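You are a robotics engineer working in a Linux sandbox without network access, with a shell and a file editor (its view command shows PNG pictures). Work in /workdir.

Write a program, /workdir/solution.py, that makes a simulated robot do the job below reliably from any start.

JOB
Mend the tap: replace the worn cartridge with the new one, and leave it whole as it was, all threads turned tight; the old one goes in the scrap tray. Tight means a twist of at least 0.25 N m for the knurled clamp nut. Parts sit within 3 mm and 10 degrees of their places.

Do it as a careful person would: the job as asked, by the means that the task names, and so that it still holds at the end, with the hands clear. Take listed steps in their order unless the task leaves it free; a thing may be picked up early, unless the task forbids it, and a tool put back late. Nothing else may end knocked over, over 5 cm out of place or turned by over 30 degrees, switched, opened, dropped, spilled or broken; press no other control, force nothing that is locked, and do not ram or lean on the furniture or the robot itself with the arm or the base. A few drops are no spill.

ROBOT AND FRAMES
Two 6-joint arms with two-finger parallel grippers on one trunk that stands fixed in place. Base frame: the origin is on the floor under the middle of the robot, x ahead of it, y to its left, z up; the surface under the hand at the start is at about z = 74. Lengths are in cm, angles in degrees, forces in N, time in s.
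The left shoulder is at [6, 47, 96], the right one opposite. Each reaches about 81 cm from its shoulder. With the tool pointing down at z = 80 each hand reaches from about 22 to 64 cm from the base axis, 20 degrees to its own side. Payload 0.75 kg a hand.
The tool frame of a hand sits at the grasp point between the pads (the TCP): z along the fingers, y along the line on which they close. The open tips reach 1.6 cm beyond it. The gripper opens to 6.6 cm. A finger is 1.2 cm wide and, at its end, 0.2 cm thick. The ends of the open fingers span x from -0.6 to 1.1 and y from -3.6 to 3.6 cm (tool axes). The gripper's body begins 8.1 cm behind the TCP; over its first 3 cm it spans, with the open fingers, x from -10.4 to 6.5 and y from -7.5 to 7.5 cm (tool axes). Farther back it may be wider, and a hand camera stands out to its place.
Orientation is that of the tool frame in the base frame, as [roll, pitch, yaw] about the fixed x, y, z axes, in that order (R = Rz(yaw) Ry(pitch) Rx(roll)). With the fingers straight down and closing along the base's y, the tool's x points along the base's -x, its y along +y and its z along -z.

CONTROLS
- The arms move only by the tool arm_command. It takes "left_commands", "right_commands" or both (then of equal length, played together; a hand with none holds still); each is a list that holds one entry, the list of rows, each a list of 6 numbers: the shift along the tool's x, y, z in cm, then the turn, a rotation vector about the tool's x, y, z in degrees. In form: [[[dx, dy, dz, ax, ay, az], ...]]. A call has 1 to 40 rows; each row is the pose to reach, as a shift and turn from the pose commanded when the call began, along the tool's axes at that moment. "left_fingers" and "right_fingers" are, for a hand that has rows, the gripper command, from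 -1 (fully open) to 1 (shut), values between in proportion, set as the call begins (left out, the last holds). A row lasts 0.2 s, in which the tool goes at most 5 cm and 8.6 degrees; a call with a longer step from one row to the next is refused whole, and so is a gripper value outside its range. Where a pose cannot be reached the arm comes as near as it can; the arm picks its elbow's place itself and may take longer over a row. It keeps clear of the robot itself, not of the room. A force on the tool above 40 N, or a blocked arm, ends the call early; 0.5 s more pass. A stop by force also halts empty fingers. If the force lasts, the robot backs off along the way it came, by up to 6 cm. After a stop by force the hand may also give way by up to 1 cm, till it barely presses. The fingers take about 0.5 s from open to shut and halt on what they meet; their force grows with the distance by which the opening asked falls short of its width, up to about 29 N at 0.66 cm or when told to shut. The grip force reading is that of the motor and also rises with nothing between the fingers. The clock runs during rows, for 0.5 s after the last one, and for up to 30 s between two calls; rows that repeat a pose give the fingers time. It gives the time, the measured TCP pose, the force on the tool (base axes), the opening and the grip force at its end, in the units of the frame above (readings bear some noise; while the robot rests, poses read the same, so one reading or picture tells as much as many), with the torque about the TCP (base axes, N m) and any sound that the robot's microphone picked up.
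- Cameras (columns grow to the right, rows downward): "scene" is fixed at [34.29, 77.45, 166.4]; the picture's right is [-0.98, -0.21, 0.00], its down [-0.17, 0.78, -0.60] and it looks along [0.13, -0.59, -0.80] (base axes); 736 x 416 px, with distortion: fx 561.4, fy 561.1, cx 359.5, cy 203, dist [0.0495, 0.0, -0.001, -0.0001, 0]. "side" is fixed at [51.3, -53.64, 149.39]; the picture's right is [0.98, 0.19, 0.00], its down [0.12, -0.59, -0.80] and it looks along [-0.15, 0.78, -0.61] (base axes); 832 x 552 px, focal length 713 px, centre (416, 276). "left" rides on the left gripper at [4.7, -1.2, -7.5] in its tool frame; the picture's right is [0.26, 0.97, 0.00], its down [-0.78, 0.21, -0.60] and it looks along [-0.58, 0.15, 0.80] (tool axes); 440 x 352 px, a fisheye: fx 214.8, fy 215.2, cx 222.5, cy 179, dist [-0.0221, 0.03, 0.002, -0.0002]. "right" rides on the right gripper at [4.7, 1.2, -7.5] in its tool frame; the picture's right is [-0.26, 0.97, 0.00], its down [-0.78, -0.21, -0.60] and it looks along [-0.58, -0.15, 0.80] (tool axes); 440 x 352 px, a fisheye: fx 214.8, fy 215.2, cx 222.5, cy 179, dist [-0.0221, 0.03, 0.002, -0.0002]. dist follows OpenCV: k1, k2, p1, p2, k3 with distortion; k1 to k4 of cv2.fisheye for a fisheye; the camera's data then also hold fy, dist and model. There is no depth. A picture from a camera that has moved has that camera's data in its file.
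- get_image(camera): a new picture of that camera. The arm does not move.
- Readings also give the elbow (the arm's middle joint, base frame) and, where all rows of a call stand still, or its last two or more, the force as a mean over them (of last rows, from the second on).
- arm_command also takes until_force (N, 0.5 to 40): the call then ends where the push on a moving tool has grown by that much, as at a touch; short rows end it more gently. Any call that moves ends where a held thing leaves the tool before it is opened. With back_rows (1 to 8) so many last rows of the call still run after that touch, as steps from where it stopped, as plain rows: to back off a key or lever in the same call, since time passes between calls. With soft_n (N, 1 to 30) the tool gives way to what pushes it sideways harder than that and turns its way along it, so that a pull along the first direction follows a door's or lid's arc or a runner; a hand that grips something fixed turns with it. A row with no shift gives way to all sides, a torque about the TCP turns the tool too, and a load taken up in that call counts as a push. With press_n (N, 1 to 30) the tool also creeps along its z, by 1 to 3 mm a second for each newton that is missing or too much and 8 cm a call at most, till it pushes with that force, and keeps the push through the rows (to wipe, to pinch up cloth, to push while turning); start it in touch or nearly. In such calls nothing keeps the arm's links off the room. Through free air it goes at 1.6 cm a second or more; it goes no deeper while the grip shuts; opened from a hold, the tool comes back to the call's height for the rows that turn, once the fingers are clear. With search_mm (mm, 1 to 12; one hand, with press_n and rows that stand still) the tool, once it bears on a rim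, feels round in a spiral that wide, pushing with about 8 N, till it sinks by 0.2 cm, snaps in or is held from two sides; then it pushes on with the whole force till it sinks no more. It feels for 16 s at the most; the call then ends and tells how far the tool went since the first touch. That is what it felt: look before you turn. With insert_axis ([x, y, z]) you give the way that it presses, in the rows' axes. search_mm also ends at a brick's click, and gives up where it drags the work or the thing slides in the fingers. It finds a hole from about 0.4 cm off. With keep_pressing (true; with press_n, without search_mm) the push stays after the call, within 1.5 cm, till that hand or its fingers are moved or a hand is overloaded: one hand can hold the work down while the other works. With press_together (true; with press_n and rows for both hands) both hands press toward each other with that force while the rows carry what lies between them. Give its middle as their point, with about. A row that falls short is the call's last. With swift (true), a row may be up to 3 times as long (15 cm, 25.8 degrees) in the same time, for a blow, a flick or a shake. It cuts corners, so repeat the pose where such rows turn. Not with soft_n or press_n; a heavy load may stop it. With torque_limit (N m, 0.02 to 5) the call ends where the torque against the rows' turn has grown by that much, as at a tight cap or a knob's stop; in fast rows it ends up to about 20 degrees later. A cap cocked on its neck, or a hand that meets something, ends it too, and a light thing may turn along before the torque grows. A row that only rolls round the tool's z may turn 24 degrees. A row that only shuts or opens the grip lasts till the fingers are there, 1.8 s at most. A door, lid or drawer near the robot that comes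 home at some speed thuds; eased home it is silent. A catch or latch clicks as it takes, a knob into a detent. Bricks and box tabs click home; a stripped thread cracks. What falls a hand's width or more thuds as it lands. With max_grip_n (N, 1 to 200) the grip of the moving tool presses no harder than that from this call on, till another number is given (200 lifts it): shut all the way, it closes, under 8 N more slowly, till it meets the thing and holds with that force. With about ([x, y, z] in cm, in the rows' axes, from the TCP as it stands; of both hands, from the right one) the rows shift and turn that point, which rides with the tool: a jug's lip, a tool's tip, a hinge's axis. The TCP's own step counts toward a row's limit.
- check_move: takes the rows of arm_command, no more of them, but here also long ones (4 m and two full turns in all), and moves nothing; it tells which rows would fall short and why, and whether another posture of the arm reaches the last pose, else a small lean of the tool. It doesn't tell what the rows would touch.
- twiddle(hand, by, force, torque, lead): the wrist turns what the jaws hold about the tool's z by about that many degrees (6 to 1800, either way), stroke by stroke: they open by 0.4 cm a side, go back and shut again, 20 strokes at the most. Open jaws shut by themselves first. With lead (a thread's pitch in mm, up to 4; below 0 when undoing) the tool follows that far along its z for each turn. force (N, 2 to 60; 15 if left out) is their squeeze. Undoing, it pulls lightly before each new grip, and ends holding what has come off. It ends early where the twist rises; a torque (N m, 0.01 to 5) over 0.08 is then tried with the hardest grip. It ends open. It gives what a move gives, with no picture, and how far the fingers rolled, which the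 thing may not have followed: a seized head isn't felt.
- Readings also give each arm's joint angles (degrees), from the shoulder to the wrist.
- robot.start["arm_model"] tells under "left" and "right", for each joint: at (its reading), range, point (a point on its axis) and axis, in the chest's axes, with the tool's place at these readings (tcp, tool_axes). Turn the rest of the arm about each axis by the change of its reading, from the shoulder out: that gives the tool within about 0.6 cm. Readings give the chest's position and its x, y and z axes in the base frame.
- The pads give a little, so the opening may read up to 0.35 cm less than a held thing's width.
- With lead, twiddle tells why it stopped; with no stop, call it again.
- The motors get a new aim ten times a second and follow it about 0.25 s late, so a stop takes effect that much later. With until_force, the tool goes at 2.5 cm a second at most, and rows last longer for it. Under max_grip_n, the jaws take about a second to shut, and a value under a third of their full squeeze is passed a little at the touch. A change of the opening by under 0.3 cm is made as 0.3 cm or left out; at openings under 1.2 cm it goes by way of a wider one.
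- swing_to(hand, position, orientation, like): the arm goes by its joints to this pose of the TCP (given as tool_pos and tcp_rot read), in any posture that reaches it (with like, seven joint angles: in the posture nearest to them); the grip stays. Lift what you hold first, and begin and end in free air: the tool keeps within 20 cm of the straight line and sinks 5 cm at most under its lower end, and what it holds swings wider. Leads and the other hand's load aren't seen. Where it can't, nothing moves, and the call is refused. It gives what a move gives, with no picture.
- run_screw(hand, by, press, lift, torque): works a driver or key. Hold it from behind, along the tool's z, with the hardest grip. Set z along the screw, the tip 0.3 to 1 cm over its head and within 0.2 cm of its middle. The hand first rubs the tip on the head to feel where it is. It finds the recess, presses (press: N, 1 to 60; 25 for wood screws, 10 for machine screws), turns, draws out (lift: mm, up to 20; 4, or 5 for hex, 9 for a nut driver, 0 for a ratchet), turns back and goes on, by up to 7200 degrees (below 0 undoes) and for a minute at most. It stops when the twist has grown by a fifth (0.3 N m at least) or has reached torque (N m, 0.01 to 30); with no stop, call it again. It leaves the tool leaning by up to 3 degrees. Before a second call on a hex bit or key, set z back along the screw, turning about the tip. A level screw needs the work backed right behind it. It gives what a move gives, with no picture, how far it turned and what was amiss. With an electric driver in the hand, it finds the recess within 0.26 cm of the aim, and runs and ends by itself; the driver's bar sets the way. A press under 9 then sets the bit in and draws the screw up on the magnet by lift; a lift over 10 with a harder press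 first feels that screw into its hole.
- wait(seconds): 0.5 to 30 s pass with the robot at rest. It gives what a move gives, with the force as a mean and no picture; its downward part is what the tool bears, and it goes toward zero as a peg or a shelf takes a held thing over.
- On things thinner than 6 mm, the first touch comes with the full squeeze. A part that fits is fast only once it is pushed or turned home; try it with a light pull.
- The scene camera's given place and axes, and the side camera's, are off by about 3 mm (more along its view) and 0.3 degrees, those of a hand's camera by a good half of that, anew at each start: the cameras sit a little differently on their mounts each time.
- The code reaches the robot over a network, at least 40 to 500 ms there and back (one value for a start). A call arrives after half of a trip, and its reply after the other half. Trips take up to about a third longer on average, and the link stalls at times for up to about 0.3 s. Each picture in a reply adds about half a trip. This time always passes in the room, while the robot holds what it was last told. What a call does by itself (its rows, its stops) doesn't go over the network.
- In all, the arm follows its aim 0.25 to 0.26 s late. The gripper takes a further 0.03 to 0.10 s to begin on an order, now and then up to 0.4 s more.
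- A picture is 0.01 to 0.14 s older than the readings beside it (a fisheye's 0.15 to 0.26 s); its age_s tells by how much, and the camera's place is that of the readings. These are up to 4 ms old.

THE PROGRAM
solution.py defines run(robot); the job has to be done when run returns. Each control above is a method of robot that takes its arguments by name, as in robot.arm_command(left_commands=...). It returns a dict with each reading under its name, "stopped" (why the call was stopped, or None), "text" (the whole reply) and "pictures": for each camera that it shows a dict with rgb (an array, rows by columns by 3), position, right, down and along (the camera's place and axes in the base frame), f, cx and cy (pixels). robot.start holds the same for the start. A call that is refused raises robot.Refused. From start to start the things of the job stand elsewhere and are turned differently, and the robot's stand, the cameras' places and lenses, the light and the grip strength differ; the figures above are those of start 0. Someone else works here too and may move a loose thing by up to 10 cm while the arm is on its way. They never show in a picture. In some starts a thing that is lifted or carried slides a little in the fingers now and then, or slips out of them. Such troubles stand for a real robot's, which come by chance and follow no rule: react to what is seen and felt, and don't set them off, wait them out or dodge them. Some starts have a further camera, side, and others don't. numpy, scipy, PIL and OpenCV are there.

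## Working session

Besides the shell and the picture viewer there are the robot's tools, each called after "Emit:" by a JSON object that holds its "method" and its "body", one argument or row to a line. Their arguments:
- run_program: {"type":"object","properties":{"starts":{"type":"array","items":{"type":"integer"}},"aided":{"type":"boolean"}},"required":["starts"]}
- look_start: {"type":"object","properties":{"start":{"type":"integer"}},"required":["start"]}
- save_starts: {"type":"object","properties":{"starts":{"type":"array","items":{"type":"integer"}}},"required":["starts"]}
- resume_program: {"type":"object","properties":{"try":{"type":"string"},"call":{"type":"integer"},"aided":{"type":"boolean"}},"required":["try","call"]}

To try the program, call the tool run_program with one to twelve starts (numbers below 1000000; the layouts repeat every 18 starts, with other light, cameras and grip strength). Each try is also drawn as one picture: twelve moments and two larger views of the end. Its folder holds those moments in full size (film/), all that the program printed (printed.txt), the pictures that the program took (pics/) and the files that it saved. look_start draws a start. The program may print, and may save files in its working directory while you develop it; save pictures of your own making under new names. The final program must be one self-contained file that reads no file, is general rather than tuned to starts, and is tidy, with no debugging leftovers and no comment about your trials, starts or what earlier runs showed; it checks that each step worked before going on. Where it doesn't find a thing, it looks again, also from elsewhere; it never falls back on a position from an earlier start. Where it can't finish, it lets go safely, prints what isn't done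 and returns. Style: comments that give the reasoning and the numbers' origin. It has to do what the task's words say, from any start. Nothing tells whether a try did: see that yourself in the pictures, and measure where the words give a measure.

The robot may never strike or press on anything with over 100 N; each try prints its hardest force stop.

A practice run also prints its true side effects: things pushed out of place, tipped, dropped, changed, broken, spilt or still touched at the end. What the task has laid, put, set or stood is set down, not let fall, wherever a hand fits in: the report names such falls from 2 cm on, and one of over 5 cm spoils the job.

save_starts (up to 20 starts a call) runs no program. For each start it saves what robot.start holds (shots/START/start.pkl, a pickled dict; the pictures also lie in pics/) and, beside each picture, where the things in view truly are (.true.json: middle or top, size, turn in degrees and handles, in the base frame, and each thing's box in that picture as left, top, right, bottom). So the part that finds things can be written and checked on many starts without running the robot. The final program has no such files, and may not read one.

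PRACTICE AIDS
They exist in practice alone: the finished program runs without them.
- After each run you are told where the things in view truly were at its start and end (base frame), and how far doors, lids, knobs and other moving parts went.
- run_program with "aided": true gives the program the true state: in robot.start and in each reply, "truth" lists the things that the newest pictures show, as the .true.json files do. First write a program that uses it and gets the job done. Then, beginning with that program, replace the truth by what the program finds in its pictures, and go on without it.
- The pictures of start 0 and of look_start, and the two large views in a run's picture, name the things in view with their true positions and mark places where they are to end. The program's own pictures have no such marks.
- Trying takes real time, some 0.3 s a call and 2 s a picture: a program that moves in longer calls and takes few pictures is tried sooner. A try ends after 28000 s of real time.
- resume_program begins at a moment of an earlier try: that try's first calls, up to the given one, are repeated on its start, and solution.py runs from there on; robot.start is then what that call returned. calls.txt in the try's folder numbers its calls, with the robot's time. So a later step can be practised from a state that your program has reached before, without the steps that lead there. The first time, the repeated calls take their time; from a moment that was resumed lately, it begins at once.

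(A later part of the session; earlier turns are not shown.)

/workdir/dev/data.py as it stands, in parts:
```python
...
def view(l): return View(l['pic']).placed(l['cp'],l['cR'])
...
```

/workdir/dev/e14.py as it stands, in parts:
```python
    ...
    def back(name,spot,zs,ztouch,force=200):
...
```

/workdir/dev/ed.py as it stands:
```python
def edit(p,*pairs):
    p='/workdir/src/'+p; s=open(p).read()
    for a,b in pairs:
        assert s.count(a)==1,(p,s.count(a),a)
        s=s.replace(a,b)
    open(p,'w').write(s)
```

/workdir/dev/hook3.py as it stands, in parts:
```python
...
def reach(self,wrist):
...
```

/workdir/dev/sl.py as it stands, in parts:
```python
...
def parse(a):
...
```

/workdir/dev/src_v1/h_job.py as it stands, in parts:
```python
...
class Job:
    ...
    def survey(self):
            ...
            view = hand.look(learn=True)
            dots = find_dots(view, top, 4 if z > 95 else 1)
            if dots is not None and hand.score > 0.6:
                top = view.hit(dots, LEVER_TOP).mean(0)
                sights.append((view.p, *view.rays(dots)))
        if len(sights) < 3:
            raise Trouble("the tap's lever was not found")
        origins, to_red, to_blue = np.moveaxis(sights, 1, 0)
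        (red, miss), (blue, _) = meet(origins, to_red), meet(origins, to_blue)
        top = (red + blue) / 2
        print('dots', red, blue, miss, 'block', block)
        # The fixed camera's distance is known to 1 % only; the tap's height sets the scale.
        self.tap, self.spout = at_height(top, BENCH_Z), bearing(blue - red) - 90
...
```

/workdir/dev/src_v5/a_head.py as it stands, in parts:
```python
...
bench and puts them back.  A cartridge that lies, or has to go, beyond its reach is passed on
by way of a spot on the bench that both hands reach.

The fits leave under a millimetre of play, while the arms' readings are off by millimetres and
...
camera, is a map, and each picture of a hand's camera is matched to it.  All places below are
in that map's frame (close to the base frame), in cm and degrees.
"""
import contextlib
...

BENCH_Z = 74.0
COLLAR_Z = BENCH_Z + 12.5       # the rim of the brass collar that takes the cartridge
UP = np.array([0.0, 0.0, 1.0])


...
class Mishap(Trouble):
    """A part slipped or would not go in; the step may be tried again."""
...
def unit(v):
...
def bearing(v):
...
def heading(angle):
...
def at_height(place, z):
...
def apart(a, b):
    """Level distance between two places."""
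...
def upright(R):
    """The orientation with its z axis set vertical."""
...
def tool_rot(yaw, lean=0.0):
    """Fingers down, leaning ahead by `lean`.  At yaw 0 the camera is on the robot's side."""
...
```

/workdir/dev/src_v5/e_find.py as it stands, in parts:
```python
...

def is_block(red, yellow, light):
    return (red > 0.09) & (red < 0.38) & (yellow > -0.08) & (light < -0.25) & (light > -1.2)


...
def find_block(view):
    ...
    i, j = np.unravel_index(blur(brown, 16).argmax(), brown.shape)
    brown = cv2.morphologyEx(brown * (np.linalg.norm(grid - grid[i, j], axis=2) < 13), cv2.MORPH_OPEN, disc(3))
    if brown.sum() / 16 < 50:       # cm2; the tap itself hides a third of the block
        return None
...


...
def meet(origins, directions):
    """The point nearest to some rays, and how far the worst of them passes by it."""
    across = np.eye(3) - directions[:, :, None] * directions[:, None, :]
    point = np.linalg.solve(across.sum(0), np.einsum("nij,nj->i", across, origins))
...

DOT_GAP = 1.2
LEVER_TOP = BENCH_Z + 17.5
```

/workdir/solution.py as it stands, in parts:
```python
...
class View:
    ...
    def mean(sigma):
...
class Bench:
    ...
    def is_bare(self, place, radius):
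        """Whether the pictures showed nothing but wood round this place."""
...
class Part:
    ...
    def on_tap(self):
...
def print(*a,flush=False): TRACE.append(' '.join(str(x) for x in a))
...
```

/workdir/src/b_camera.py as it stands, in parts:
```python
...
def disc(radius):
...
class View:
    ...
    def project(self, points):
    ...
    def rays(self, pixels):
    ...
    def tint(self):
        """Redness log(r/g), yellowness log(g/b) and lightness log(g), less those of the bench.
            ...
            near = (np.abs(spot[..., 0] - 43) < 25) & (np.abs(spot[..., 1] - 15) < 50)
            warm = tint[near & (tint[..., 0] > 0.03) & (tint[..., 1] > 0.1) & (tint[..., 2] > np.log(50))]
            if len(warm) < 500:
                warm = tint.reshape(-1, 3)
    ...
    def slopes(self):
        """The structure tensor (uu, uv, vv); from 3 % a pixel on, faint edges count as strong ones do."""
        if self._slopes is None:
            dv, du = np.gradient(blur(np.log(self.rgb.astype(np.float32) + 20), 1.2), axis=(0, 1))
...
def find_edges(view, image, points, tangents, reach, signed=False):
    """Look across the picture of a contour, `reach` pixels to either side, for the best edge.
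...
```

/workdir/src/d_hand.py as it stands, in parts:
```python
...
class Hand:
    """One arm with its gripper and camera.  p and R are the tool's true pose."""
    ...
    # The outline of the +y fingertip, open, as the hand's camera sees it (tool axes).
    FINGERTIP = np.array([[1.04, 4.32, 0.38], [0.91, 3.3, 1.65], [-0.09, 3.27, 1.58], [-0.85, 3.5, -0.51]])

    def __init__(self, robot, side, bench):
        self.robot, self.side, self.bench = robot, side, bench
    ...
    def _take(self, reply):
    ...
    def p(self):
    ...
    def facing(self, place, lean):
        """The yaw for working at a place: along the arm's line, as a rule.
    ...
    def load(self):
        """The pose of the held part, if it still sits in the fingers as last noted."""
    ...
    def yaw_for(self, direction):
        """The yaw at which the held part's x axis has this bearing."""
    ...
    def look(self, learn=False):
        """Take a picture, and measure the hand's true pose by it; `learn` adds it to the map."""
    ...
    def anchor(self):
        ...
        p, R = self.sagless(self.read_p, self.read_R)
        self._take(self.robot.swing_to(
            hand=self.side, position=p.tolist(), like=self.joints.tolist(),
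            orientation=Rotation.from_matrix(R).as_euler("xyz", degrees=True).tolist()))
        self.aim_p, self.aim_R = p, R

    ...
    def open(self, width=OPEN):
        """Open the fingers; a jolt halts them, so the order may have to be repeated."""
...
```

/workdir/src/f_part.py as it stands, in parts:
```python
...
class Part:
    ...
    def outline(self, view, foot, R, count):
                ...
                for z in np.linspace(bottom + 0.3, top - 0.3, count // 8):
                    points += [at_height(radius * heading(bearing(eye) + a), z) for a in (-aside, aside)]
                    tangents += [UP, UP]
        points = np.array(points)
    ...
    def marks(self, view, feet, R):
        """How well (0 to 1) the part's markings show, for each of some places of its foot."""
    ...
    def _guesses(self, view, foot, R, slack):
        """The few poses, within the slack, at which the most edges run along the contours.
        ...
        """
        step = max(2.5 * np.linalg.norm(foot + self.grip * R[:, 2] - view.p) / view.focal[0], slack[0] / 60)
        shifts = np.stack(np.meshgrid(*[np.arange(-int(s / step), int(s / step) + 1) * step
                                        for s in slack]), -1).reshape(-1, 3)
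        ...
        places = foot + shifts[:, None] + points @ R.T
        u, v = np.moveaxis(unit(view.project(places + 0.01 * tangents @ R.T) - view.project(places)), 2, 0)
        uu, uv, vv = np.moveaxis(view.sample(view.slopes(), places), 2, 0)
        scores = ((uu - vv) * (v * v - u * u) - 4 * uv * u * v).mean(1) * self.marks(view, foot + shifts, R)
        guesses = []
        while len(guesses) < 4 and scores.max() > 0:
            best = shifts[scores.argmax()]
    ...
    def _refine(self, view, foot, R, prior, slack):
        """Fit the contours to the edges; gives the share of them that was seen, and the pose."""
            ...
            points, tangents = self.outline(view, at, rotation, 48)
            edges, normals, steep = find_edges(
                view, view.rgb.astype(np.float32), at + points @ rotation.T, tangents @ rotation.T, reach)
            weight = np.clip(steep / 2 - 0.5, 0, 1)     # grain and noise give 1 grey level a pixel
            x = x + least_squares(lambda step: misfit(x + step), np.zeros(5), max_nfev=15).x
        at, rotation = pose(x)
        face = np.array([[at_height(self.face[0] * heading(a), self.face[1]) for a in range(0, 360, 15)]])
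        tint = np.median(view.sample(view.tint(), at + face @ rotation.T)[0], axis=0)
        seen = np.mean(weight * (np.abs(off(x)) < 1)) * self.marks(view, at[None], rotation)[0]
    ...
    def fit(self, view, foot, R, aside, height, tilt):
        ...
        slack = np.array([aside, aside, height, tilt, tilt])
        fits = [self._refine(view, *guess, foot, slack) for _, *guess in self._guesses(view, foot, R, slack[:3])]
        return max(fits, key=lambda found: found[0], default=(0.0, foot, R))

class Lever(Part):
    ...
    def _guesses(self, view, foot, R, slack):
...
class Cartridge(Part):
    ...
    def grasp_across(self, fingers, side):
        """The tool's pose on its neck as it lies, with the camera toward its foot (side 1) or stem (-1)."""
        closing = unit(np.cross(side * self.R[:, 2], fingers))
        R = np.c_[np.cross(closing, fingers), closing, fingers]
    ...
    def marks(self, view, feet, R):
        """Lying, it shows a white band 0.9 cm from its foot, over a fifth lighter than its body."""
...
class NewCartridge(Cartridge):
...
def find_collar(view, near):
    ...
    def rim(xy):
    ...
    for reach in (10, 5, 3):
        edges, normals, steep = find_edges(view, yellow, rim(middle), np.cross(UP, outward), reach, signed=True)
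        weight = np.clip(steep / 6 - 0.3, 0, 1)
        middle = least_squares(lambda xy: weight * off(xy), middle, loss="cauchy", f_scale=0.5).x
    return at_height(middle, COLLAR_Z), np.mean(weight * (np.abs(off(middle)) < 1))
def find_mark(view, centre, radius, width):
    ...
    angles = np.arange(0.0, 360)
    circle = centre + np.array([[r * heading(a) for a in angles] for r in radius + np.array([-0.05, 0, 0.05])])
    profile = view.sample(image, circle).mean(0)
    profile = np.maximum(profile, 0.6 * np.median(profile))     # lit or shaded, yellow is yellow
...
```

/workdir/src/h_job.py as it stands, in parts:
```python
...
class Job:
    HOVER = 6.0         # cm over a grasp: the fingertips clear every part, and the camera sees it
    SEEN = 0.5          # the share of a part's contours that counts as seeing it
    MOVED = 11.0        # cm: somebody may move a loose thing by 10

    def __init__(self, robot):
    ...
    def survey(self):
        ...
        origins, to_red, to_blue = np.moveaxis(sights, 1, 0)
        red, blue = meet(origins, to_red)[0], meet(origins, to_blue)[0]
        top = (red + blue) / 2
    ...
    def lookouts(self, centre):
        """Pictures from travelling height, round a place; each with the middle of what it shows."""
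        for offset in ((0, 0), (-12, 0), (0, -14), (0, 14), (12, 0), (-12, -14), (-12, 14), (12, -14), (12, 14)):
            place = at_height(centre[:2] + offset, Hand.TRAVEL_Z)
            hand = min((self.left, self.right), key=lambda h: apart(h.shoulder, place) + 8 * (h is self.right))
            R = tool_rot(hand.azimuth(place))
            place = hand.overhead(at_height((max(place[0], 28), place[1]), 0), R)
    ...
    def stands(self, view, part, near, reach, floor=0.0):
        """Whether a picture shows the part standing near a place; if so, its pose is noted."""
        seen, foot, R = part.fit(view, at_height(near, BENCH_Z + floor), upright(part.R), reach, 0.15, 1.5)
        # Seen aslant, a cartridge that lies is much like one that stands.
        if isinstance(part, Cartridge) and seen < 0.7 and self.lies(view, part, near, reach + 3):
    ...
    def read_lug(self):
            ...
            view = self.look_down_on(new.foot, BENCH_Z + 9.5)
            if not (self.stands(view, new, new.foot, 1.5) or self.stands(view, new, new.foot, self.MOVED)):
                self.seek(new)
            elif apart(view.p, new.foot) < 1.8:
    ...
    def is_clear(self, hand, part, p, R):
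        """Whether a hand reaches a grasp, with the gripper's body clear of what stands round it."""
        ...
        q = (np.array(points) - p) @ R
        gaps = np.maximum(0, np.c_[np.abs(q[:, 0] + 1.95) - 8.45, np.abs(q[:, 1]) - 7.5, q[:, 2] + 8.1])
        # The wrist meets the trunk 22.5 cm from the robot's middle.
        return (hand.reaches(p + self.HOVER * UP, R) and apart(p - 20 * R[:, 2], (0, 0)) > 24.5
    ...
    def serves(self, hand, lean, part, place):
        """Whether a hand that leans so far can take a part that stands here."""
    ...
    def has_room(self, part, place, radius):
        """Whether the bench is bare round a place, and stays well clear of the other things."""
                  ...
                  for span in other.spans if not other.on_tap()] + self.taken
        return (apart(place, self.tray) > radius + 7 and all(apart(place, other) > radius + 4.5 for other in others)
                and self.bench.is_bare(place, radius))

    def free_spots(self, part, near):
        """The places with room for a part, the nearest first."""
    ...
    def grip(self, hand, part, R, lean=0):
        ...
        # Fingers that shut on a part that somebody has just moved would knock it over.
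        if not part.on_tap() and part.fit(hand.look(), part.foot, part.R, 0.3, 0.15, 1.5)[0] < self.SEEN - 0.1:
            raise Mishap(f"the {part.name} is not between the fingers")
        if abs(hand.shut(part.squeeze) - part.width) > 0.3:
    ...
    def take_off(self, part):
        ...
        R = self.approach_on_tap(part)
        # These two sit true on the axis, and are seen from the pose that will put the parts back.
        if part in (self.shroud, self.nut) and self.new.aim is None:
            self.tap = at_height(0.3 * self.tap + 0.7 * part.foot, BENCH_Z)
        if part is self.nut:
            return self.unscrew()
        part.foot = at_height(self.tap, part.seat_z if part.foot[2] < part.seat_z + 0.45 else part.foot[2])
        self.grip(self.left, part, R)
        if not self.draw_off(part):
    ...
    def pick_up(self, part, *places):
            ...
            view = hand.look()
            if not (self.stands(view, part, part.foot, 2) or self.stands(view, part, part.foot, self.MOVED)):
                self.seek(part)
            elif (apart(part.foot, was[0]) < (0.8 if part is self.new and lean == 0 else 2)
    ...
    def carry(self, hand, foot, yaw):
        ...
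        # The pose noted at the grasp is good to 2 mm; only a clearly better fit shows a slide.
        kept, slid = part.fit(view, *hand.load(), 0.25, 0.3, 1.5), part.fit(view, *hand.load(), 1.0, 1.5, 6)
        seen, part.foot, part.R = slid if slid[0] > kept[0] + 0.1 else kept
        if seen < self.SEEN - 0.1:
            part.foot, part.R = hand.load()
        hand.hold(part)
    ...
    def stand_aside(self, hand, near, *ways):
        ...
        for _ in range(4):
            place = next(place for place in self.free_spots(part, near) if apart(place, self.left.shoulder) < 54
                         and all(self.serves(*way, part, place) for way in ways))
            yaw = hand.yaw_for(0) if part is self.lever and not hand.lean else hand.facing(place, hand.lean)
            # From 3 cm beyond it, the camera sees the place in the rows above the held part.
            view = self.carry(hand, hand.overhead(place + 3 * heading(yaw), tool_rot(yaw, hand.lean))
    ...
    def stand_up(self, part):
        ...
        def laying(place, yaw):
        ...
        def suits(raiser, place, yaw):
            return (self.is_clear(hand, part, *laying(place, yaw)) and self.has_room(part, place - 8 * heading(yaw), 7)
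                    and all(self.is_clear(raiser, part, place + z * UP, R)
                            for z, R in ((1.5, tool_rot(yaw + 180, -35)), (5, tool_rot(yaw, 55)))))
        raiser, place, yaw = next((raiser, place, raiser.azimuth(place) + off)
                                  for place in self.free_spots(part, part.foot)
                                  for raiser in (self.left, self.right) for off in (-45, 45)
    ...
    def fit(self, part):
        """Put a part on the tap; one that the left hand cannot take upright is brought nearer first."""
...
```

```bash
cd /workdir/dev && grep -B4 -A5 "clarity 0.1" ../runs/036_start16/trace.txt | cut -c1-150; for s in 13 15 16; do echo == $s; grep -B3 -A3 "tray None" ../runs/036_start$s/trace.txt | cut -c1-130; done; grep -h "mark" ../runs/036*/trace.txt | awk '{print $4}' | sort -n | tr '\n' ' '
```

```text
> pick_up new cartridge n 228 t 442 wall 505
> read_lug n 228 t 442 wall 505
    fit 34 new cart q 0.62 [30.92  5.4  73.99] d [-1.47  1.   -0.01] tilt 0.8 yaw 130.2 T [30.4, 5.6] y-142 t0 z74.0
    lying 34 new cart q 0.00 [32.73  7.14 75.74] head 55 T [30.4, 5.6] y-142 t0 z74.0
    mark 176.0 clarity 0.1
    fit 35 new cart q 0.75 [30.89  5.33 73.96] d [-0.03 -0.07 -0.04] tilt 0.7 yaw 130.2 T [30.4, 5.6] y-142 t0 z74.0
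    mark 127.5 clarity 75.5
    fit 36 new cart q 0.85 [30.94  5.33 74.02] d [ 0.05 -0.    0.02] tilt 0.2 yaw 127.5 T [30.4, 5.6] y-142 t0 z74.0
    fit 37 new cart q 0.70 [30.97  5.36 74.03] d [0.04 0.02 0.  ] tilt 0.7 yaw 127.5 T [30.4, 5.6] y-142 t0 z74.0
    grip left 0 calls 8 w 2.05 j6 60 held [ 0.19 -0.06  5.38] F [-3.   5.5  0.6]
== 13
> survey n 0 t 0 wall 0
    tray None T [54.1, 2.0] y-145 t0 z74.0
    tray [55.03  2.33 74.  ] T [54.1, 2.0] y-145 t0 z74.0
> take_off lever n 20 t 44 wall 50
    fit 6 lever q 0.79 [49.65 25.3  88.66] d [ 0.03  0.09 -0.24] tilt 0.6 yaw 0.3 T [52.6, 25.0] y-90 t0 z88.9
== 15
    tray [49.42  5.05 74.  ] T [52.1, 4.0] y174 t0 z74.0
    fit 24 worn car q 0.59 [49.41  4.9  81.08] d [-0.04 -0.02  0.02] tilt 0.9 yaw -109.8 T [49.5, 4.6] y160 t0 z81.0
    fit 24 worn car q 0.64 [49.78  4.61 81.05] d [ 0.33 -0.3  -0.01] tilt 4.0 yaw -109.8 T [49.5, 4.6] y160 t0 z81.0
    tray None T [52.1, 4.0] y174 t0 z74.0
    tray [52.15  4.31 74.  ] T [52.1, 4.0] y174 t0 z74.0
    fit 25 worn car q 0.58 [52.16  4.43 80.87] d [-0.02  0.01  0.02] tilt 0.2 yaw -107.3 T [52.3, 4.1] y163 t1 z80.8
    fit 25 worn car q 0.65 [52.55  4.17 80.84] d [ 0.37 -0.25 -0.01] tilt 3.5 yaw -107.3 T [52.3, 4.1] y163 t1 z80.8
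== 16
> survey n 0 t 0 wall 0
    tray None T [54.5, -9.6] y-91 t0 z74.0
    tray [55.1 -9.9 74. ] T [54.5, -9.6] y-91 t0 z74.0
> take_off lever n 22 t 48 wall 57
    fit 7 lever q 0.80 [49.23 14.93 88.89] d [-0.01  0.02 -0.01] tilt 0.1 yaw -0.2 T [52.6, 15.0] y-90 t0 z88.9
0.1 22.9 25.1 25.5 28.8 28.9 29.0 29.4 31.2 32.3 33.7 33.8 40.1 41.6 42.6 43.1 45.9 46.5 47.5 48.0 51.3 51.8 51.9 52.4 53.8 54.2 54.9 56.2 58.0 59.6 61.2 63.5 67.2 75.5 
```

```bash
cd /workdir/dev && python3 - <<'E'
from ed import edit
edit('h_job.py',
("""        # These two sit true on the axis, and are seen from the pose that will put the parts back.
        if part in (self.shroud, self.nut) and self.new.aim is None:
""","""        # As built, these two sit true on the axis; they are seen from the pose that puts parts back.
        if part in (self.shroud, self.nut) and self.worn.on_tap():
"""))
edit('e_find.py',
("""

DOT_GAP = 1.2
LEVER_TOP = BENCH_Z + 17.5
""",""),
("""def is_block(red, yellow, light):""","""DOT_GAP = 1.2       # between the red and the blue dot on the lever


def is_block(red, yellow, light):"""))
edit('a_head.py',
("UP = np.array([0.0, 0.0, 1.0])\n","LEVER_TOP = BENCH_Z + 17.5\nUP = np.array([0.0, 0.0, 1.0])\n"))
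E
tail -c 300 ../src/e_find.py | cat -A | tail -5; ./mk.sh; python3 -m pyflakes ../solution.py; python3 -m pycodestyle --max-line-length=110 ../solution.py | head; awk 'length>104{print FILENAME":"FNR": "length}' ../src/*.py
```

```text
nd how far the worst of them passes by it."""$
    across = np.eye(3) - directions[:, :, None] * directions[:, None, :]$
    point = np.linalg.solve(across.sum(0), np.einsum("nij,nj->i", across, origins))$
    return point, np.linalg.norm(np.einsum("nij,nj->ni", across, point - origins), axis=1).max()$
1684 ../solution.py
../src/b_camera.py:104: 106
../src/b_camera.py:115: 106
../src/d_hand.py:13: 107
../src/e_find.py:37: 111
../src/f_part.py:56: 105
../src/f_part.py:76: 108
../src/f_part.py:81: 107
../src/f_part.py:83: 108
../src/f_part.py:108: 106
../src/f_part.py:112: 106
../src/f_part.py:123: 113
../src/f_part.py:187: 108
../src/f_part.py:255: 112
../src/f_part.py:269: 111
../src/h_job.py:69: 113
../src/h_job.py:71: 111
../src/h_job.py:93: 107
../src/h_job.py:152: 107
../src/h_job.py:172: 106
../src/h_job.py:196: 116
../src/h_job.py:217: 111
../src/h_job.py:260: 107
../src/h_job.py:286: 109
../src/h_job.py:301: 108
../src/h_job.py:336: 112
../src/h_job.py:338: 108
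../src/h_job.py:433: 119
python3.13: No module named pyflakes
python3.13: No module named pycodestyle
```

```bash
cd /workdir/dev && python3 - <<'E'
from ed import edit
edit('a_head.py',
("""by way of a spot on the bench that both hands reach.
""","""by way of a spot on the bench that both hands reach.  Each step is checked by a picture or by the
fingers' opening; a part that slips, topples or has been moved is sought and taken again.
"""),
("""in that map's frame (close to the base frame), in cm and degrees.
""","""in that map's frame (close to the base frame), in cm and degrees.  The sizes and colours of the
tap's parts are as the hands' cameras show them; those of the robot are from its description.
"""),
("""BENCH_Z = 74.0
""","""BENCH_Z = 74.0                  # the top that the robot and the tap stand on
"""),
("LEVER_TOP = BENCH_Z + 17.5\n","LEVER_TOP = BENCH_Z + 17.5      # the top of the whole tap\n"))
edit('b_camera.py',
("""            warm = tint[near & (tint[..., 0] > 0.03) & (tint[..., 1] > 0.1) & (tint[..., 2] > np.log(50))]
""","""            warm = tint[near & (tint > [0.03, 0.1, np.log(50)]).all(2)]
"""),
("""        \"\"\"The structure tensor (uu, uv, vv); from 3 % a pixel on, faint edges count as strong ones do.\"\"\"
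""","""        \"\"\"The structure tensor (uu, uv, vv); from 3 % a pixel on, all edges count about alike.\"\"\"
"""))
edit('d_hand.py',
("""    FINGERTIP = np.array([[1.04, 4.32, 0.38], [0.91, 3.3, 1.65], [-0.09, 3.27, 1.58], [-0.85, 3.5, -0.51]])
""","""    FINGERTIP = np.array([[1.04, 4.32, 0.38], [0.91, 3.3, 1.65],
                          [-0.09, 3.27, 1.58], [-0.85, 3.5, -0.51]])
"""),
("""        self._take(self.robot.swing_to(
            hand=self.side, position=p.tolist(), like=self.joints.tolist(),
            orientation=Rotation.from_matrix(R).as_euler("xyz", degrees=True).tolist()))
""","""        with contextlib.suppress(self.robot.Refused):       # at the very end of the arm's reach
            self._take(self.robot.swing_to(
                hand=self.side, position=p.tolist(), like=self.joints.tolist(),
                orientation=Rotation.from_matrix(R).as_euler("xyz", degrees=True).tolist()))
"""))
edit('e_find.py',
("""    brown = cv2.morphologyEx(brown * (np.linalg.norm(grid - grid[i, j], axis=2) < 13), cv2.MORPH_OPEN, disc(3))
""","""    brown *= np.linalg.norm(grid - grid[i, j], axis=2) < 13
    brown = cv2.morphologyEx(brown, cv2.MORPH_OPEN, disc(3))
"""),
("""    \"\"\"The point nearest to some rays, and how far the worst of them passes by it.\"\"\"
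""","""    \"\"\"The point nearest to some rays.\"\"\"
"""),
("""    point = np.linalg.solve(across.sum(0), np.einsum("nij,nj->i", across, origins))
    return point, np.linalg.norm(np.einsum("nij,nj->ni", across, point - origins), axis=1).max()
""","""    return np.linalg.solve(across.sum(0), np.einsum("nij,nj->i", across, origins))
"""))
edit('f_part.py',
("""                    points += [at_height(radius * heading(bearing(eye) + a), z) for a in (-aside, aside)]
""","""                    points += [radius * heading(bearing(eye) + a) + z * UP for a in (-aside, aside)]
"""),
("""        step = max(2.5 * np.linalg.norm(foot + self.grip * R[:, 2] - view.p) / view.focal[0], slack[0] / 60)
""","""        pixel = np.linalg.norm(foot + self.grip * R[:, 2] - view.p) / view.focal[0]
        step = max(2.5 * pixel, slack[0] / 60)
"""),
("""        u, v = np.moveaxis(unit(view.project(places + 0.01 * tangents @ R.T) - view.project(places)), 2, 0)
""","""        along = view.project(places + 0.01 * tangents @ R.T) - view.project(places)
        u, v = np.moveaxis(unit(along), 2, 0)
"""),
("""        scores = ((uu - vv) * (v * v - u * u) - 4 * uv * u * v).mean(1) * self.marks(view, foot + shifts, R)
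""","""        scores = ((uu - vv) * (v * v - u * u) - 4 * uv * u * v).mean(1)
        scores *= self.marks(view, foot + shifts, R)
"""),
("""            edges, normals, steep = find_edges(
                view, view.rgb.astype(np.float32), at + points @ rotation.T, tangents @ rotation.T, reach)
""","""            edges, normals, steep = find_edges(view, view.rgb.astype(np.float32),
                                               at + points @ rotation.T, tangents @ rotation.T, reach)
"""),
("""        face = np.array([[at_height(self.face[0] * heading(a), self.face[1]) for a in range(0, 360, 15)]])
""","""        face = np.array([[self.face[0] * heading(a) + self.face[1] * UP for a in range(0, 360, 15)]])
"""),
("""        fits = [self._refine(view, *guess, foot, slack) for _, *guess in self._guesses(view, foot, R, slack[:3])]
""","""        guesses = self._guesses(view, foot, R, slack[:3])
        fits = [self._refine(view, *guess, foot, slack) for _, *guess in guesses]
"""),
("""        \"\"\"The tool's pose on its neck as it lies, with the camera toward its foot (side 1) or stem (-1).\"\"\"
""","""        \"\"\"The tool's pose on its neck as it lies; side 1 has the camera at its foot, -1 at its stem.\"\"\"
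"""),
("""        edges, normals, steep = find_edges(view, yellow, rim(middle), np.cross(UP, outward), reach, signed=True)
""","""        edges, normals, steep = find_edges(view, yellow, rim(middle), np.cross(UP, outward), reach,
                                           signed=True)
"""),
("""    circle = centre + np.array([[r * heading(a) for a in angles] for r in radius + np.array([-0.05, 0, 0.05])])
""","""    circle = centre + np.array([[(radius + d) * heading(a) for a in angles] for d in (-0.05, 0, 0.05)])
"""))
edit('h_job.py',
("meet(origins, to_red)[0], meet(origins, to_blue)[0]","meet(origins, to_red), meet(origins, to_blue)"),
("""        for offset in ((0, 0), (-12, 0), (0, -14), (0, 14), (12, 0), (-12, -14), (-12, 14), (12, -14), (12, 14)):
            place = at_height(centre[:2] + offset, Hand.TRAVEL_Z)
            hand = min((self.left, self.right), key=lambda h: apart(h.shoulder, place) + 8 * (h is self.right))
""","""        for offset in sorted(itertools.product((0, -12, 12), (0, -14, 14)), key=np.count_nonzero):
            place = at_height(centre[:2] + offset, Hand.TRAVEL_Z)
            hand = self.left if place[1] > -5 else self.right
"""),
("""        seen, foot, R = part.fit(view, at_height(near, BENCH_Z + floor), upright(part.R), reach, 0.15, 1.5)
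""","""        near = at_height(near, BENCH_Z + floor)
        seen, foot, R = part.fit(view, near, upright(part.R), reach, 0.15, 1.5)
"""),
("""            if not (self.stands(view, new, new.foot, 1.5) or self.stands(view, new, new.foot, self.MOVED)):
""","""            if not any(self.stands(view, new, new.foot, reach) for reach in (1.5, self.MOVED)):
"""),
("""            if not (self.stands(view, part, part.foot, 2) or self.stands(view, part, part.foot, self.MOVED)):
""","""            if not any(self.stands(view, part, part.foot, reach) for reach in (2, self.MOVED)):
"""),
("""        gaps = np.maximum(0, np.c_[np.abs(q[:, 0] + 1.95) - 8.45, np.abs(q[:, 1]) - 7.5, q[:, 2] + 8.1])
""","""        # The body spans x from -10.4 to 6.5 and y from -7.5 to 7.5, from 8.1 behind the tool point.
        gaps = np.maximum(0, np.maximum([-10.4, -7.5, -np.inf] - q, q - [6.5, 7.5, -8.1]))
"""),
("""        return (apart(place, self.tray) > radius + 7 and all(apart(place, other) > radius + 4.5 for other in others)
                and self.bench.is_bare(place, radius))
""","""        return (apart(place, self.tray) > radius + 7 and self.bench.is_bare(place, radius)
                and all(apart(place, other) > radius + 4.5 for other in others))
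"""),
("""        if not part.on_tap() and part.fit(hand.look(), part.foot, part.R, 0.3, 0.15, 1.5)[0] < self.SEEN - 0.1:
""","""        if not part.on_tap() and part.fit(hand.look(), part.foot, part.R, 0.3, 0.15, 1.5)[0] < self.HELD:
"""),
("""        if seen < self.SEEN - 0.1:
""","""        if seen < self.HELD:
"""),
("""    SEEN = 0.5          # the share of a part's contours that counts as seeing it
""","""    SEEN = 0.5          # the share of a part's contours that counts as seeing it
    HELD = 0.4          # the same between the fingers, which hide some of them
"""),
("""        part.foot = at_height(self.tap, part.seat_z if part.foot[2] < part.seat_z + 0.45 else part.foot[2])
""","""        seated = part.foot[2] < part.seat_z + 0.45      # a picture gives the height to 0.3 cm
        part.foot = at_height(self.tap, part.seat_z if seated else part.foot[2])
"""),
("""        kept, slid = part.fit(view, *hand.load(), 0.25, 0.3, 1.5), part.fit(view, *hand.load(), 1.0, 1.5, 6)
""","""        kept = part.fit(view, *hand.load(), 0.25, 0.3, 1.5)
        slid = part.fit(view, *hand.load(), 1.0, 1.5, 6)
"""),
("""            place = next(place for place in self.free_spots(part, near) if apart(place, self.left.shoulder) < 54
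                         and all(self.serves(*way, part, place) for way in ways))
            yaw = hand.yaw_for(0) if part is self.lever and not hand.lean else hand.facing(place, hand.lean)
""","""            # Out to 54 cm the left hand also gets over a place at travelling height.
            place = next(spot for spot in self.free_spots(part, near) if apart(spot, self.left.shoulder) < 54
                         and all(self.serves(*way, part, spot) for way in ways))
            yaw = hand.facing(place, hand.lean)
            if part is self.lever and not hand.lean:
                yaw = hand.yaw_for(0)
"""),
("""            return (self.is_clear(hand, part, *laying(place, yaw)) and self.has_room(part, place - 8 * heading(yaw), 7)
                    and all(self.is_clear(raiser, part, place + z * UP, R)
                            for z, R in ((1.5, tool_rot(yaw + 180, -35)), (5, tool_rot(yaw, 55)))))
""","""            return (self.is_clear(hand, part, *laying(place, yaw))
                    and self.is_clear(raiser, part, place + 1.5 * UP, tool_rot(yaw + 180, -35))
                    and self.is_clear(raiser, part, place + 5 * UP, tool_rot(yaw, 55))
                    and self.has_room(part, place - 8 * heading(yaw), 7))
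"""))
E
./mk.sh; awk 'length>104{print FILENAME":"FNR": "length": "$0}' ../src/*.py; python3 - <<'E'
import ast,re
s=open('/workdir/solution.py').read(); t=ast.parse(s)
names=[n.name for n in ast.walk(t) if isinstance(n,(ast.FunctionDef,ast.ClassDef))]
names+=[a.asname or a.name for n in ast.walk(t) if isinstance(n,(ast.Import,ast.ImportFrom)) for a in n.names]
names+=[x.id for n in ast.walk(t) if isinstance(n,ast.Assign) for y in n.targets for x in ast.walk(y) if isinstance(x,ast.Name)]
names+=[x.attr for n in ast.walk(t) if isinstance(n,ast.Assign) for y in n.targets for x in ast.walk(y) if isinstance(x,ast.Attribute)]
print([n for n in set(names) if len(re.findall(r'\b'+n+r'\b',s))<2])
E
```

```text
1702 ../solution.py
../src/h_job.py:174: 106:         points += [self.tap + d * heading(self.lever.aim) + (7.5 + 0.3 * d) * UP for d in range(4, 19, 2)]
../src/h_job.py:220: 105:         if not part.on_tap() and part.fit(hand.look(), part.foot, part.R, 0.3, 0.15, 1.5)[0] < self.HELD:
../src/h_job.py:342: 109:             place = next(spot for spot in self.free_spots(part, near) if apart(spot, self.left.shoulder) < 54
[]
```

```bash
cd /workdir/dev && python3 - <<'E'
from ed import edit
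edit('h_job.py',
("""        points += [self.tap + d * heading(self.lever.aim) + (7.5 + 0.3 * d) * UP for d in range(4, 19, 2)]
""","""        points += [self.tap + 7.5 * UP + d * (heading(self.lever.aim) + 0.3 * UP) for d in range(4, 19)]
"""),
("""        if not part.on_tap() and part.fit(hand.look(), part.foot, part.R, 0.3, 0.15, 1.5)[0] < self.HELD:
            raise Mishap(f"the {part.name} is not between the fingers")
""","""        if not part.on_tap():
            seen, _, _ = part.fit(hand.look(), part.foot, part.R, 0.3, 0.15, 1.5)
            if seen < self.HELD:
                raise Mishap(f"the {part.name} is not between the fingers")
"""),
("""            place = next(spot for spot in self.free_spots(part, near) if apart(spot, self.left.shoulder) < 54
                         and all(self.serves(*way, part, spot) for way in ways))
""","""            place = next(spot for spot in self.free_spots(part, near)
                         if apart(spot, self.left.shoulder) < 54
                         and all(self.serves(*way, part, spot) for way in ways))
"""))
E
./mk.sh; cp -r ../src src_v6
```

```text
1705 ../solution.py
```

Emit:
{"method": "run_program", "body": {
  "starts": [46,47,48,49,50,51,52,53,54,55,56,57]
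}}

```text
start 46: the program ran to its end; ended at 779 s after 396 calls; force stops 0; side effects: none; picture: runs/037_start46/film.png
truly, at the start (base frame, cm): new cartridge middle [55.1, -5.8, 77.6], turned -132.0 degrees; chrome shroud middle [49.0, 15.0, 87.0], turned -90.0 degrees; tap lever middle [52.6, 15.0, 90.2], turned -90.0 degrees; mixer scrap top [54.4, -19.0, 74.4], turned -94.0 degrees
truly, at the end (base frame, cm): new cartridge middle [48.9, 15.0, 86.9], turned -91.0 degrees; chrome shroud middle [49.0, 15.0, 87.0], turned -90.0 degrees; tap lever middle [52.5, 15.0, 90.2], turned -91.0 degrees; worn cartridge middle [54.6, -18.6, 78.0], turned 134.0 degrees; mixer scrap top [54.4, -19.0, 74.4], turned -94.0 degrees
The tap is mended, and the worn cartridge is in the scrap tray.

start 47: the program ran to its end; ended at 760 s after 421 calls; force stops 0; side effects: none; picture: runs/037_start47/film.png
truly, at the start (base frame, cm): new cartridge middle [58.3, 11.7, 77.6], turned -111.0 degrees; chrome shroud middle [49.0, 25.0, 87.0], turned -90.0 degrees; tap lever middle [52.6, 25.0, 90.2], turned -90.0 degrees; mixer scrap top [47.0, -2.1, 74.4], turned -79.0 degrees; scrap tray middle [47.0, -2.1, 75.2], turned -79.0 degrees
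truly, at the end (base frame, cm): new cartridge middle [48.9, 25.0, 86.9], turned -91.0 degrees; chrome shroud middle [49.0, 25.0, 87.0], turned -93.0 degrees; tap lever middle [52.6, 25.0, 90.2], turned -90.0 degrees; worn cartridge middle [47.6, -1.8, 78.0], turned 146.0 degrees; mixer scrap top [47.0, -2.1, 74.4], turned -79.0 degrees
the worn cartridge was not gripped; trying again
The tap is mended, and the worn cartridge is in the scrap tray.

start 48: the program ran to its end; ended at 687 s after 361 calls; force stops 0; side effects: none; picture: runs/037_start48/film.png
truly, at the start (base frame, cm): new cartridge middle [35.8, -1.0, 77.6], turned 3.0 degrees; chrome shroud middle [49.0, 25.0, 87.0], turned -90.0 degrees; tap lever middle [52.6, 25.0, 90.2], turned -90.0 degrees; mixer scrap top [53.5, 7.1, 74.4], turned -39.0 degrees; scrap tray middle [53.5, 7.1, 75.2], turned -39.0 degrees
truly, at the end (base frame, cm): new cartridge middle [48.9, 25.0, 86.9], turned -91.0 degrees; chrome shroud middle [49.0, 25.0, 87.0], turned -91.0 degrees; tap lever middle [52.5, 25.0, 90.2], turned -89.0 degrees; worn cartridge middle [53.4, 7.5, 78.0], turned 170.0 degrees; mixer scrap top [53.5, 7.1, 74.4], turned -39.0 degrees
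The tap is mended, and the worn cartridge is in the scrap tray.

start 49: the program ran to its end; ended at 809 s after 459 calls; force stops 0; side effects: none; picture: runs/037_start49/film.png
truly, at the start (base frame, cm): new cartridge middle [41.4, 0.0, 77.6], turned -100.0 degrees; chrome shroud middle [49.0, 25.0, 87.0], turned -90.0 degrees; tap lever middle [52.6, 25.0, 90.2], turned -90.0 degrees; mixer scrap top [54.1, 2.1, 74.4], turned -145.0 degrees; scrap tray middle [54.1, 2.1, 75.2], turned -145.0 degrees
truly, at the end (base frame, cm): new cartridge middle [48.9, 25.0, 86.9], turned -91.0 degrees; chrome shroud middle [49.0, 25.0, 87.0], turned -92.0 degrees; tap lever middle [52.5, 25.0, 90.2], turned -91.0 degrees; worn cartridge middle [54.9, 1.8, 78.0], turned 135.0 degrees; mixer scrap top [54.1, 2.1, 74.4], turned -145.0 degrees
the pressure ring is not between the fingers; trying again
the shroud did not find its way in; trying again
The tap is mended, and the worn cartridge is in the scrap tray.

start 50: the program ran to its end; ended at 784 s after 365 calls; force stops 0; side effects: none; picture: runs/037_start50/film.png
truly, at the start (base frame, cm): new cartridge middle [42.0, 5.2, 77.6], turned 106.0 degrees; chrome shroud middle [49.0, 20.0, 87.0], turned -90.0 degrees; tap lever middle [52.6, 20.0, 90.2], turned -90.0 degrees; mixer scrap top [56.3, 1.4, 74.4], turned -34.0 degrees; scrap tray middle [56.3, 1.4, 75.2], turned -34.0 degrees
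truly, at the end (base frame, cm): new cartridge middle [48.9, 20.0, 86.9], turned -90.0 degrees; chrome shroud middle [49.0, 20.0, 87.0], turned -90.0 degrees; tap lever middle [52.6, 20.0, 90.2], turned -91.0 degrees; worn cartridge middle [55.6, 2.4, 78.0], turned 141.0 degrees; mixer scrap top [56.3, 1.4, 74.4], turned -34.0 degrees
The tap is mended, and the worn cartridge is in the scrap tray.

start 51: the program ran to its end; ended at 763 s after 369 calls; force stops 0; side effects: none; picture: runs/037_start51/film.png
truly, at the start (base frame, cm): new cartridge middle [40.1, 6.0, 77.6], turned 96.0 degrees; chrome shroud middle [54.0, 25.0, 87.0], turned -90.0 degrees; tap lever middle [57.6, 25.0, 90.2], turned -90.0 degrees; mixer scrap top [52.1, 4.0, 74.4], turned 174.0 degrees; scrap tray middle [52.1, 4.0, 75.2], turned 174.0 degrees
truly, at the end (base frame, cm): new cartridge middle [53.9, 25.0, 86.9], turned -91.0 degrees; chrome shroud middle [54.0, 25.0, 87.0], turned -92.0 degrees; tap lever middle [57.6, 24.9, 90.2], turned -92.0 degrees; worn cartridge middle [50.0, 5.0, 78.0], turned 162.0 degrees; mixer scrap top [52.1, 4.0, 74.4], turned 174.0 degrees
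The tap is mended, and the worn cartridge is in the scrap tray.

start 52: the program ran to its end; ended at 697 s after 370 calls; force stops 0; side effects: none; picture: runs/037_start52/film.png
truly, at the start (base frame, cm): new cartridge middle [37.7, 3.1, 77.6], turned -140.0 degrees; chrome shroud middle [49.0, 15.0, 87.0], turned -90.0 degrees; tap lever middle [52.6, 15.0, 90.2], turned -90.0 degrees; mixer scrap top [54.5, -9.6, 74.4], turned -91.0 degrees; scrap tray middle [54.5, -9.6, 75.2], turned -91.0 degrees
truly, at the end (base frame, cm): new cartridge middle [48.9, 15.0, 86.9], turned -91.0 degrees; chrome shroud middle [49.0, 15.0, 87.0], turned -89.0 degrees; tap lever middle [52.6, 15.0, 90.2], turned -90.0 degrees; worn cartridge middle [55.0, -9.1, 78.0], turned 131.0 degrees; mixer scrap top [54.5, -9.6, 74.4], turned -91.0 degrees
The tap is mended, and the worn cartridge is in the scrap tray.

start 53: the program ran to its end; ended at 851 s after 395 calls; force stops 0; side effects: none; picture: runs/037_start53/film.png
truly, at the start (base frame, cm): new cartridge middle [34.9, -3.4, 77.6], turned 121.0 degrees; chrome shroud middle [49.0, 15.0, 87.0], turned -90.0 degrees; tap lever middle [52.6, 15.0, 90.2], turned -90.0 degrees; mixer scrap top [53.8, -3.5, 74.4], turned -82.0 degrees; scrap tray middle [53.8, -3.5, 75.2], turned -82.0 degrees
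truly, at the end (base frame, cm): new cartridge middle [48.9, 15.0, 86.9], turned -94.0 degrees; chrome shroud middle [49.0, 15.0, 87.0], turned -91.0 degrees; tap lever middle [52.5, 15.0, 90.2], turned -90.0 degrees; worn cartridge middle [53.6, -3.3, 78.0], turned 169.0 degrees; mixer scrap top [53.8, -3.5, 74.4], turned -82.0 degrees
the pressure ring is not between the fingers; trying again
The tap is mended, and the worn cartridge is in the scrap tray.

start 54: the program ran to its end; ended at 826 s after 397 calls; force stops 0; side effects: none; picture: runs/037_start54/film.png
truly, at the start (base frame, cm): new cartridge middle [35.6, -4.1, 77.6], turned 40.0 degrees; chrome shroud middle [49.0, 25.0, 87.0], turned -90.0 degrees; tap lever middle [52.6, 25.0, 90.2], turned -90.0 degrees; mixer scrap top [37.2, 12.4, 74.4], turned -74.0 degrees; scrap tray middle [37.2, 12.4, 75.2], turned -74.0 degrees
truly, at the end (base frame, cm): new cartridge middle [48.9, 25.0, 86.9], turned -86.0 degrees; chrome shroud middle [49.0, 25.0, 87.0], turned -95.0 degrees; tap lever middle [52.5, 24.9, 90.2], turned -91.0 degrees; worn cartridge middle [37.3, 12.5, 78.0], turned 162.0 degrees; mixer scrap top [37.2, 12.4, 74.4], turned -74.0 degrees
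the pressure ring is not between the fingers; trying again
The tap is mended, and the worn cartridge is in the scrap tray.

start 55: the program ran to its end; ended at 922 s after 477 calls; force stops 0; side effects: none; picture: runs/037_start55/film.png
truly, at the start (base frame, cm): new cartridge middle [45.5, 9.1, 77.6], turned -112.0 degrees; chrome shroud middle [54.0, 20.0, 87.0], turned -90.0 degrees; tap lever middle [57.6, 20.0, 90.2], turned -90.0 degrees; mixer scrap top [46.9, -8.2, 74.4], turned -70.0 degrees; scrap tray middle [46.9, -8.2, 75.2], turned -70.0 degrees
truly, at the end (base frame, cm): new cartridge middle [53.9, 20.0, 86.9], turned -88.0 degrees; chrome shroud middle [54.0, 20.0, 87.0], turned -95.0 degrees; tap lever middle [57.6, 20.0, 90.2], turned -90.0 degrees; worn cartridge middle [47.3, -7.5, 78.0], turned 137.0 degrees; mixer scrap top [46.9, -8.2, 74.4], turned -70.0 degrees
the pressure ring was not gripped; trying again
the worn cartridge slipped; trying again
the worn cartridge has fallen over; trying again
the shroud slipped; trying again
The tap is mended, and the worn cartridge is in the scrap tray.

start 56: the program ran to its end; ended at 807 s after 396 calls; force stops 0; side effects: none; picture: runs/037_start56/film.png
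truly, at the start (base frame, cm): new cartridge middle [37.0, 0.7, 77.6], turned 47.0 degrees; chrome shroud middle [49.0, 25.0, 87.0], turned -90.0 degrees; tap lever middle [52.6, 25.0, 90.2], turned -90.0 degrees; mixer scrap top [47.9, -2.5, 74.4], turned 76.0 degrees; scrap tray middle [47.9, -2.5, 75.2], turned 76.0 degrees
truly, at the end (base frame, cm): new cartridge middle [48.9, 25.0, 86.9], turned -86.0 degrees; chrome shroud middle [49.0, 25.0, 87.0], turned -95.0 degrees; tap lever middle [52.5, 25.0, 90.2], turned -90.0 degrees; worn cartridge middle [48.5, -1.9, 78.0], turned 133.0 degrees; mixer scrap top [47.9, -2.5, 74.4], turned 76.0 degrees
the shroud slipped; trying again
The tap is mended, and the worn cartridge is in the scrap tray.

start 57: the program ran to its end; ended at 838 s after 478 calls; force stops 0; side effects: none; picture: runs/037_start57/film.png
truly, at the start (base frame, cm): new cartridge middle [60.7, 5.7, 77.6], turned 14.0 degrees; chrome shroud middle [49.0, 20.0, 87.0], turned -90.0 degrees; tap lever middle [52.6, 20.0, 90.2], turned -90.0 degrees; mixer scrap top [41.4, -5.4, 74.4], turned -24.0 degrees; scrap tray middle [41.4, -5.4, 75.2], turned -24.0 degrees
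truly, at the end (base frame, cm): new cartridge middle [48.9, 20.0, 86.9], turned -91.0 degrees; chrome shroud middle [49.0, 20.0, 87.0], turned -101.0 degrees; tap lever middle [52.6, 19.9, 90.2], turned -91.0 degrees; worn cartridge middle [41.4, -5.6, 78.0], turned 156.0 degrees; mixer scrap top [41.4, -5.4, 74.4], turned -24.0 degrees
the new cartridge does not sit right; trying again
the lever slipped; trying again
The tap is mended, and the worn cartridge is in the scrap tray.
```

View /workdir/runs/037_start57/film.png

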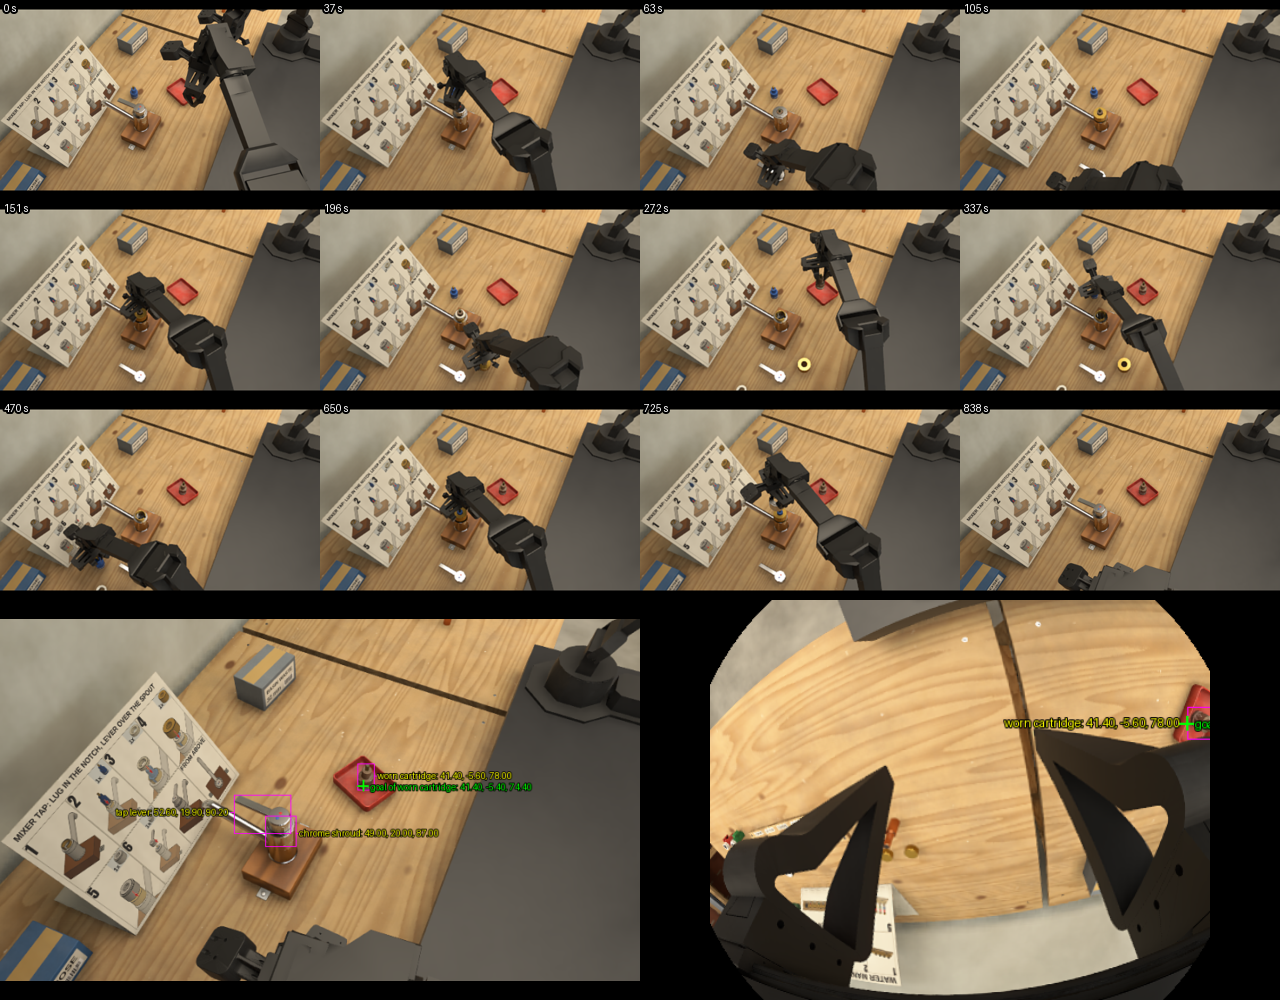

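```bash
cd /workdir/runs; ls 037_start57 037_start57/film; ls 037_start57/pics | wc -l; head -c 1500 037_start57/calls.txt; df -h /workdir | tail -1
```

```text
037_start57:
calls.txt
film
film.png
pics
printed.txt
solution.py

037_start57/film:
00_0s.png
01_37s.png
02_63s.png
03_105s.png
04_151s.png
05_196s.png
06_272s.png
07_337s.png
08_470s.png
09_650s.png
10_725s.png
11_838s.png
138
1 6.4 s arm_command
2 11.2 s arm_command
3 11.3 s get_image
4 17.4 s arm_command
5 17.5 s get_image
6 20.5 s arm_command
7 20.6 s get_image
8 25.5 s arm_command
9 26.5 s arm_command
10 26.6 s get_image
11 30.2 s arm_command
12 31.2 s arm_command
13 32.1 s arm_command
14 32.2 s get_image
15 36.9 s arm_command
16 37.9 s arm_command
17 37.9 s get_image
18 42.4 s arm_command
19 43.4 s arm_command
20 44.4 s arm_command
21 44.5 s get_image
22 46.7 s arm_command
23 47.7 s arm_command
24 48.7 s arm_command
25 49.7 s arm_command
26 50.7 s arm_command
27 51.9 s arm_command
28 54.5 s arm_command
29 55.3 s swing_to
30 58.7 s arm_command
31 58.8 s get_image
32 62.7 s arm_command
33 66.5 s arm_command
34 67.3 s swing_to
35 68.7 s arm_command
36 70.4 s arm_command
37 70.5 s get_image
38 73.6 s arm_command
39 77.0 s arm_command
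40 78.4 s arm_command
41 78.5 s get_image
42 80.5 s arm_command
43 81.5 s arm_command
44 82.5 s arm_command
45 83.5 s arm_command
46 84.6 s arm_command
47 85.6 s arm_command
48 87.3 s arm_command
49 89.8 s arm_command
50 90.7 s swing_to
51 92.4 s arm_command
52 96.8 s arm_command
53 96.9 s get_image
54 101.6 s arm_command
55 105.4 s arm_command
56 106.2 s swing_to
57 107.4 s arm_command
58 109.2 s arm_command
59 109.2 s get_image
60 112.3 s arm_command
61 116.9 s arm_command
62 118.3 s arm_command
63 118.4 s get_image
64 123.1 s arm_command
65 123.2 s get_image
66 124.5 s arm_command
67 125.5 s arm_command
68 126.5 s arm_command
69 127.5 s arm_command
70 128.5 s arm_c/dev/vda        252G  4.7G   77G   6% /
```

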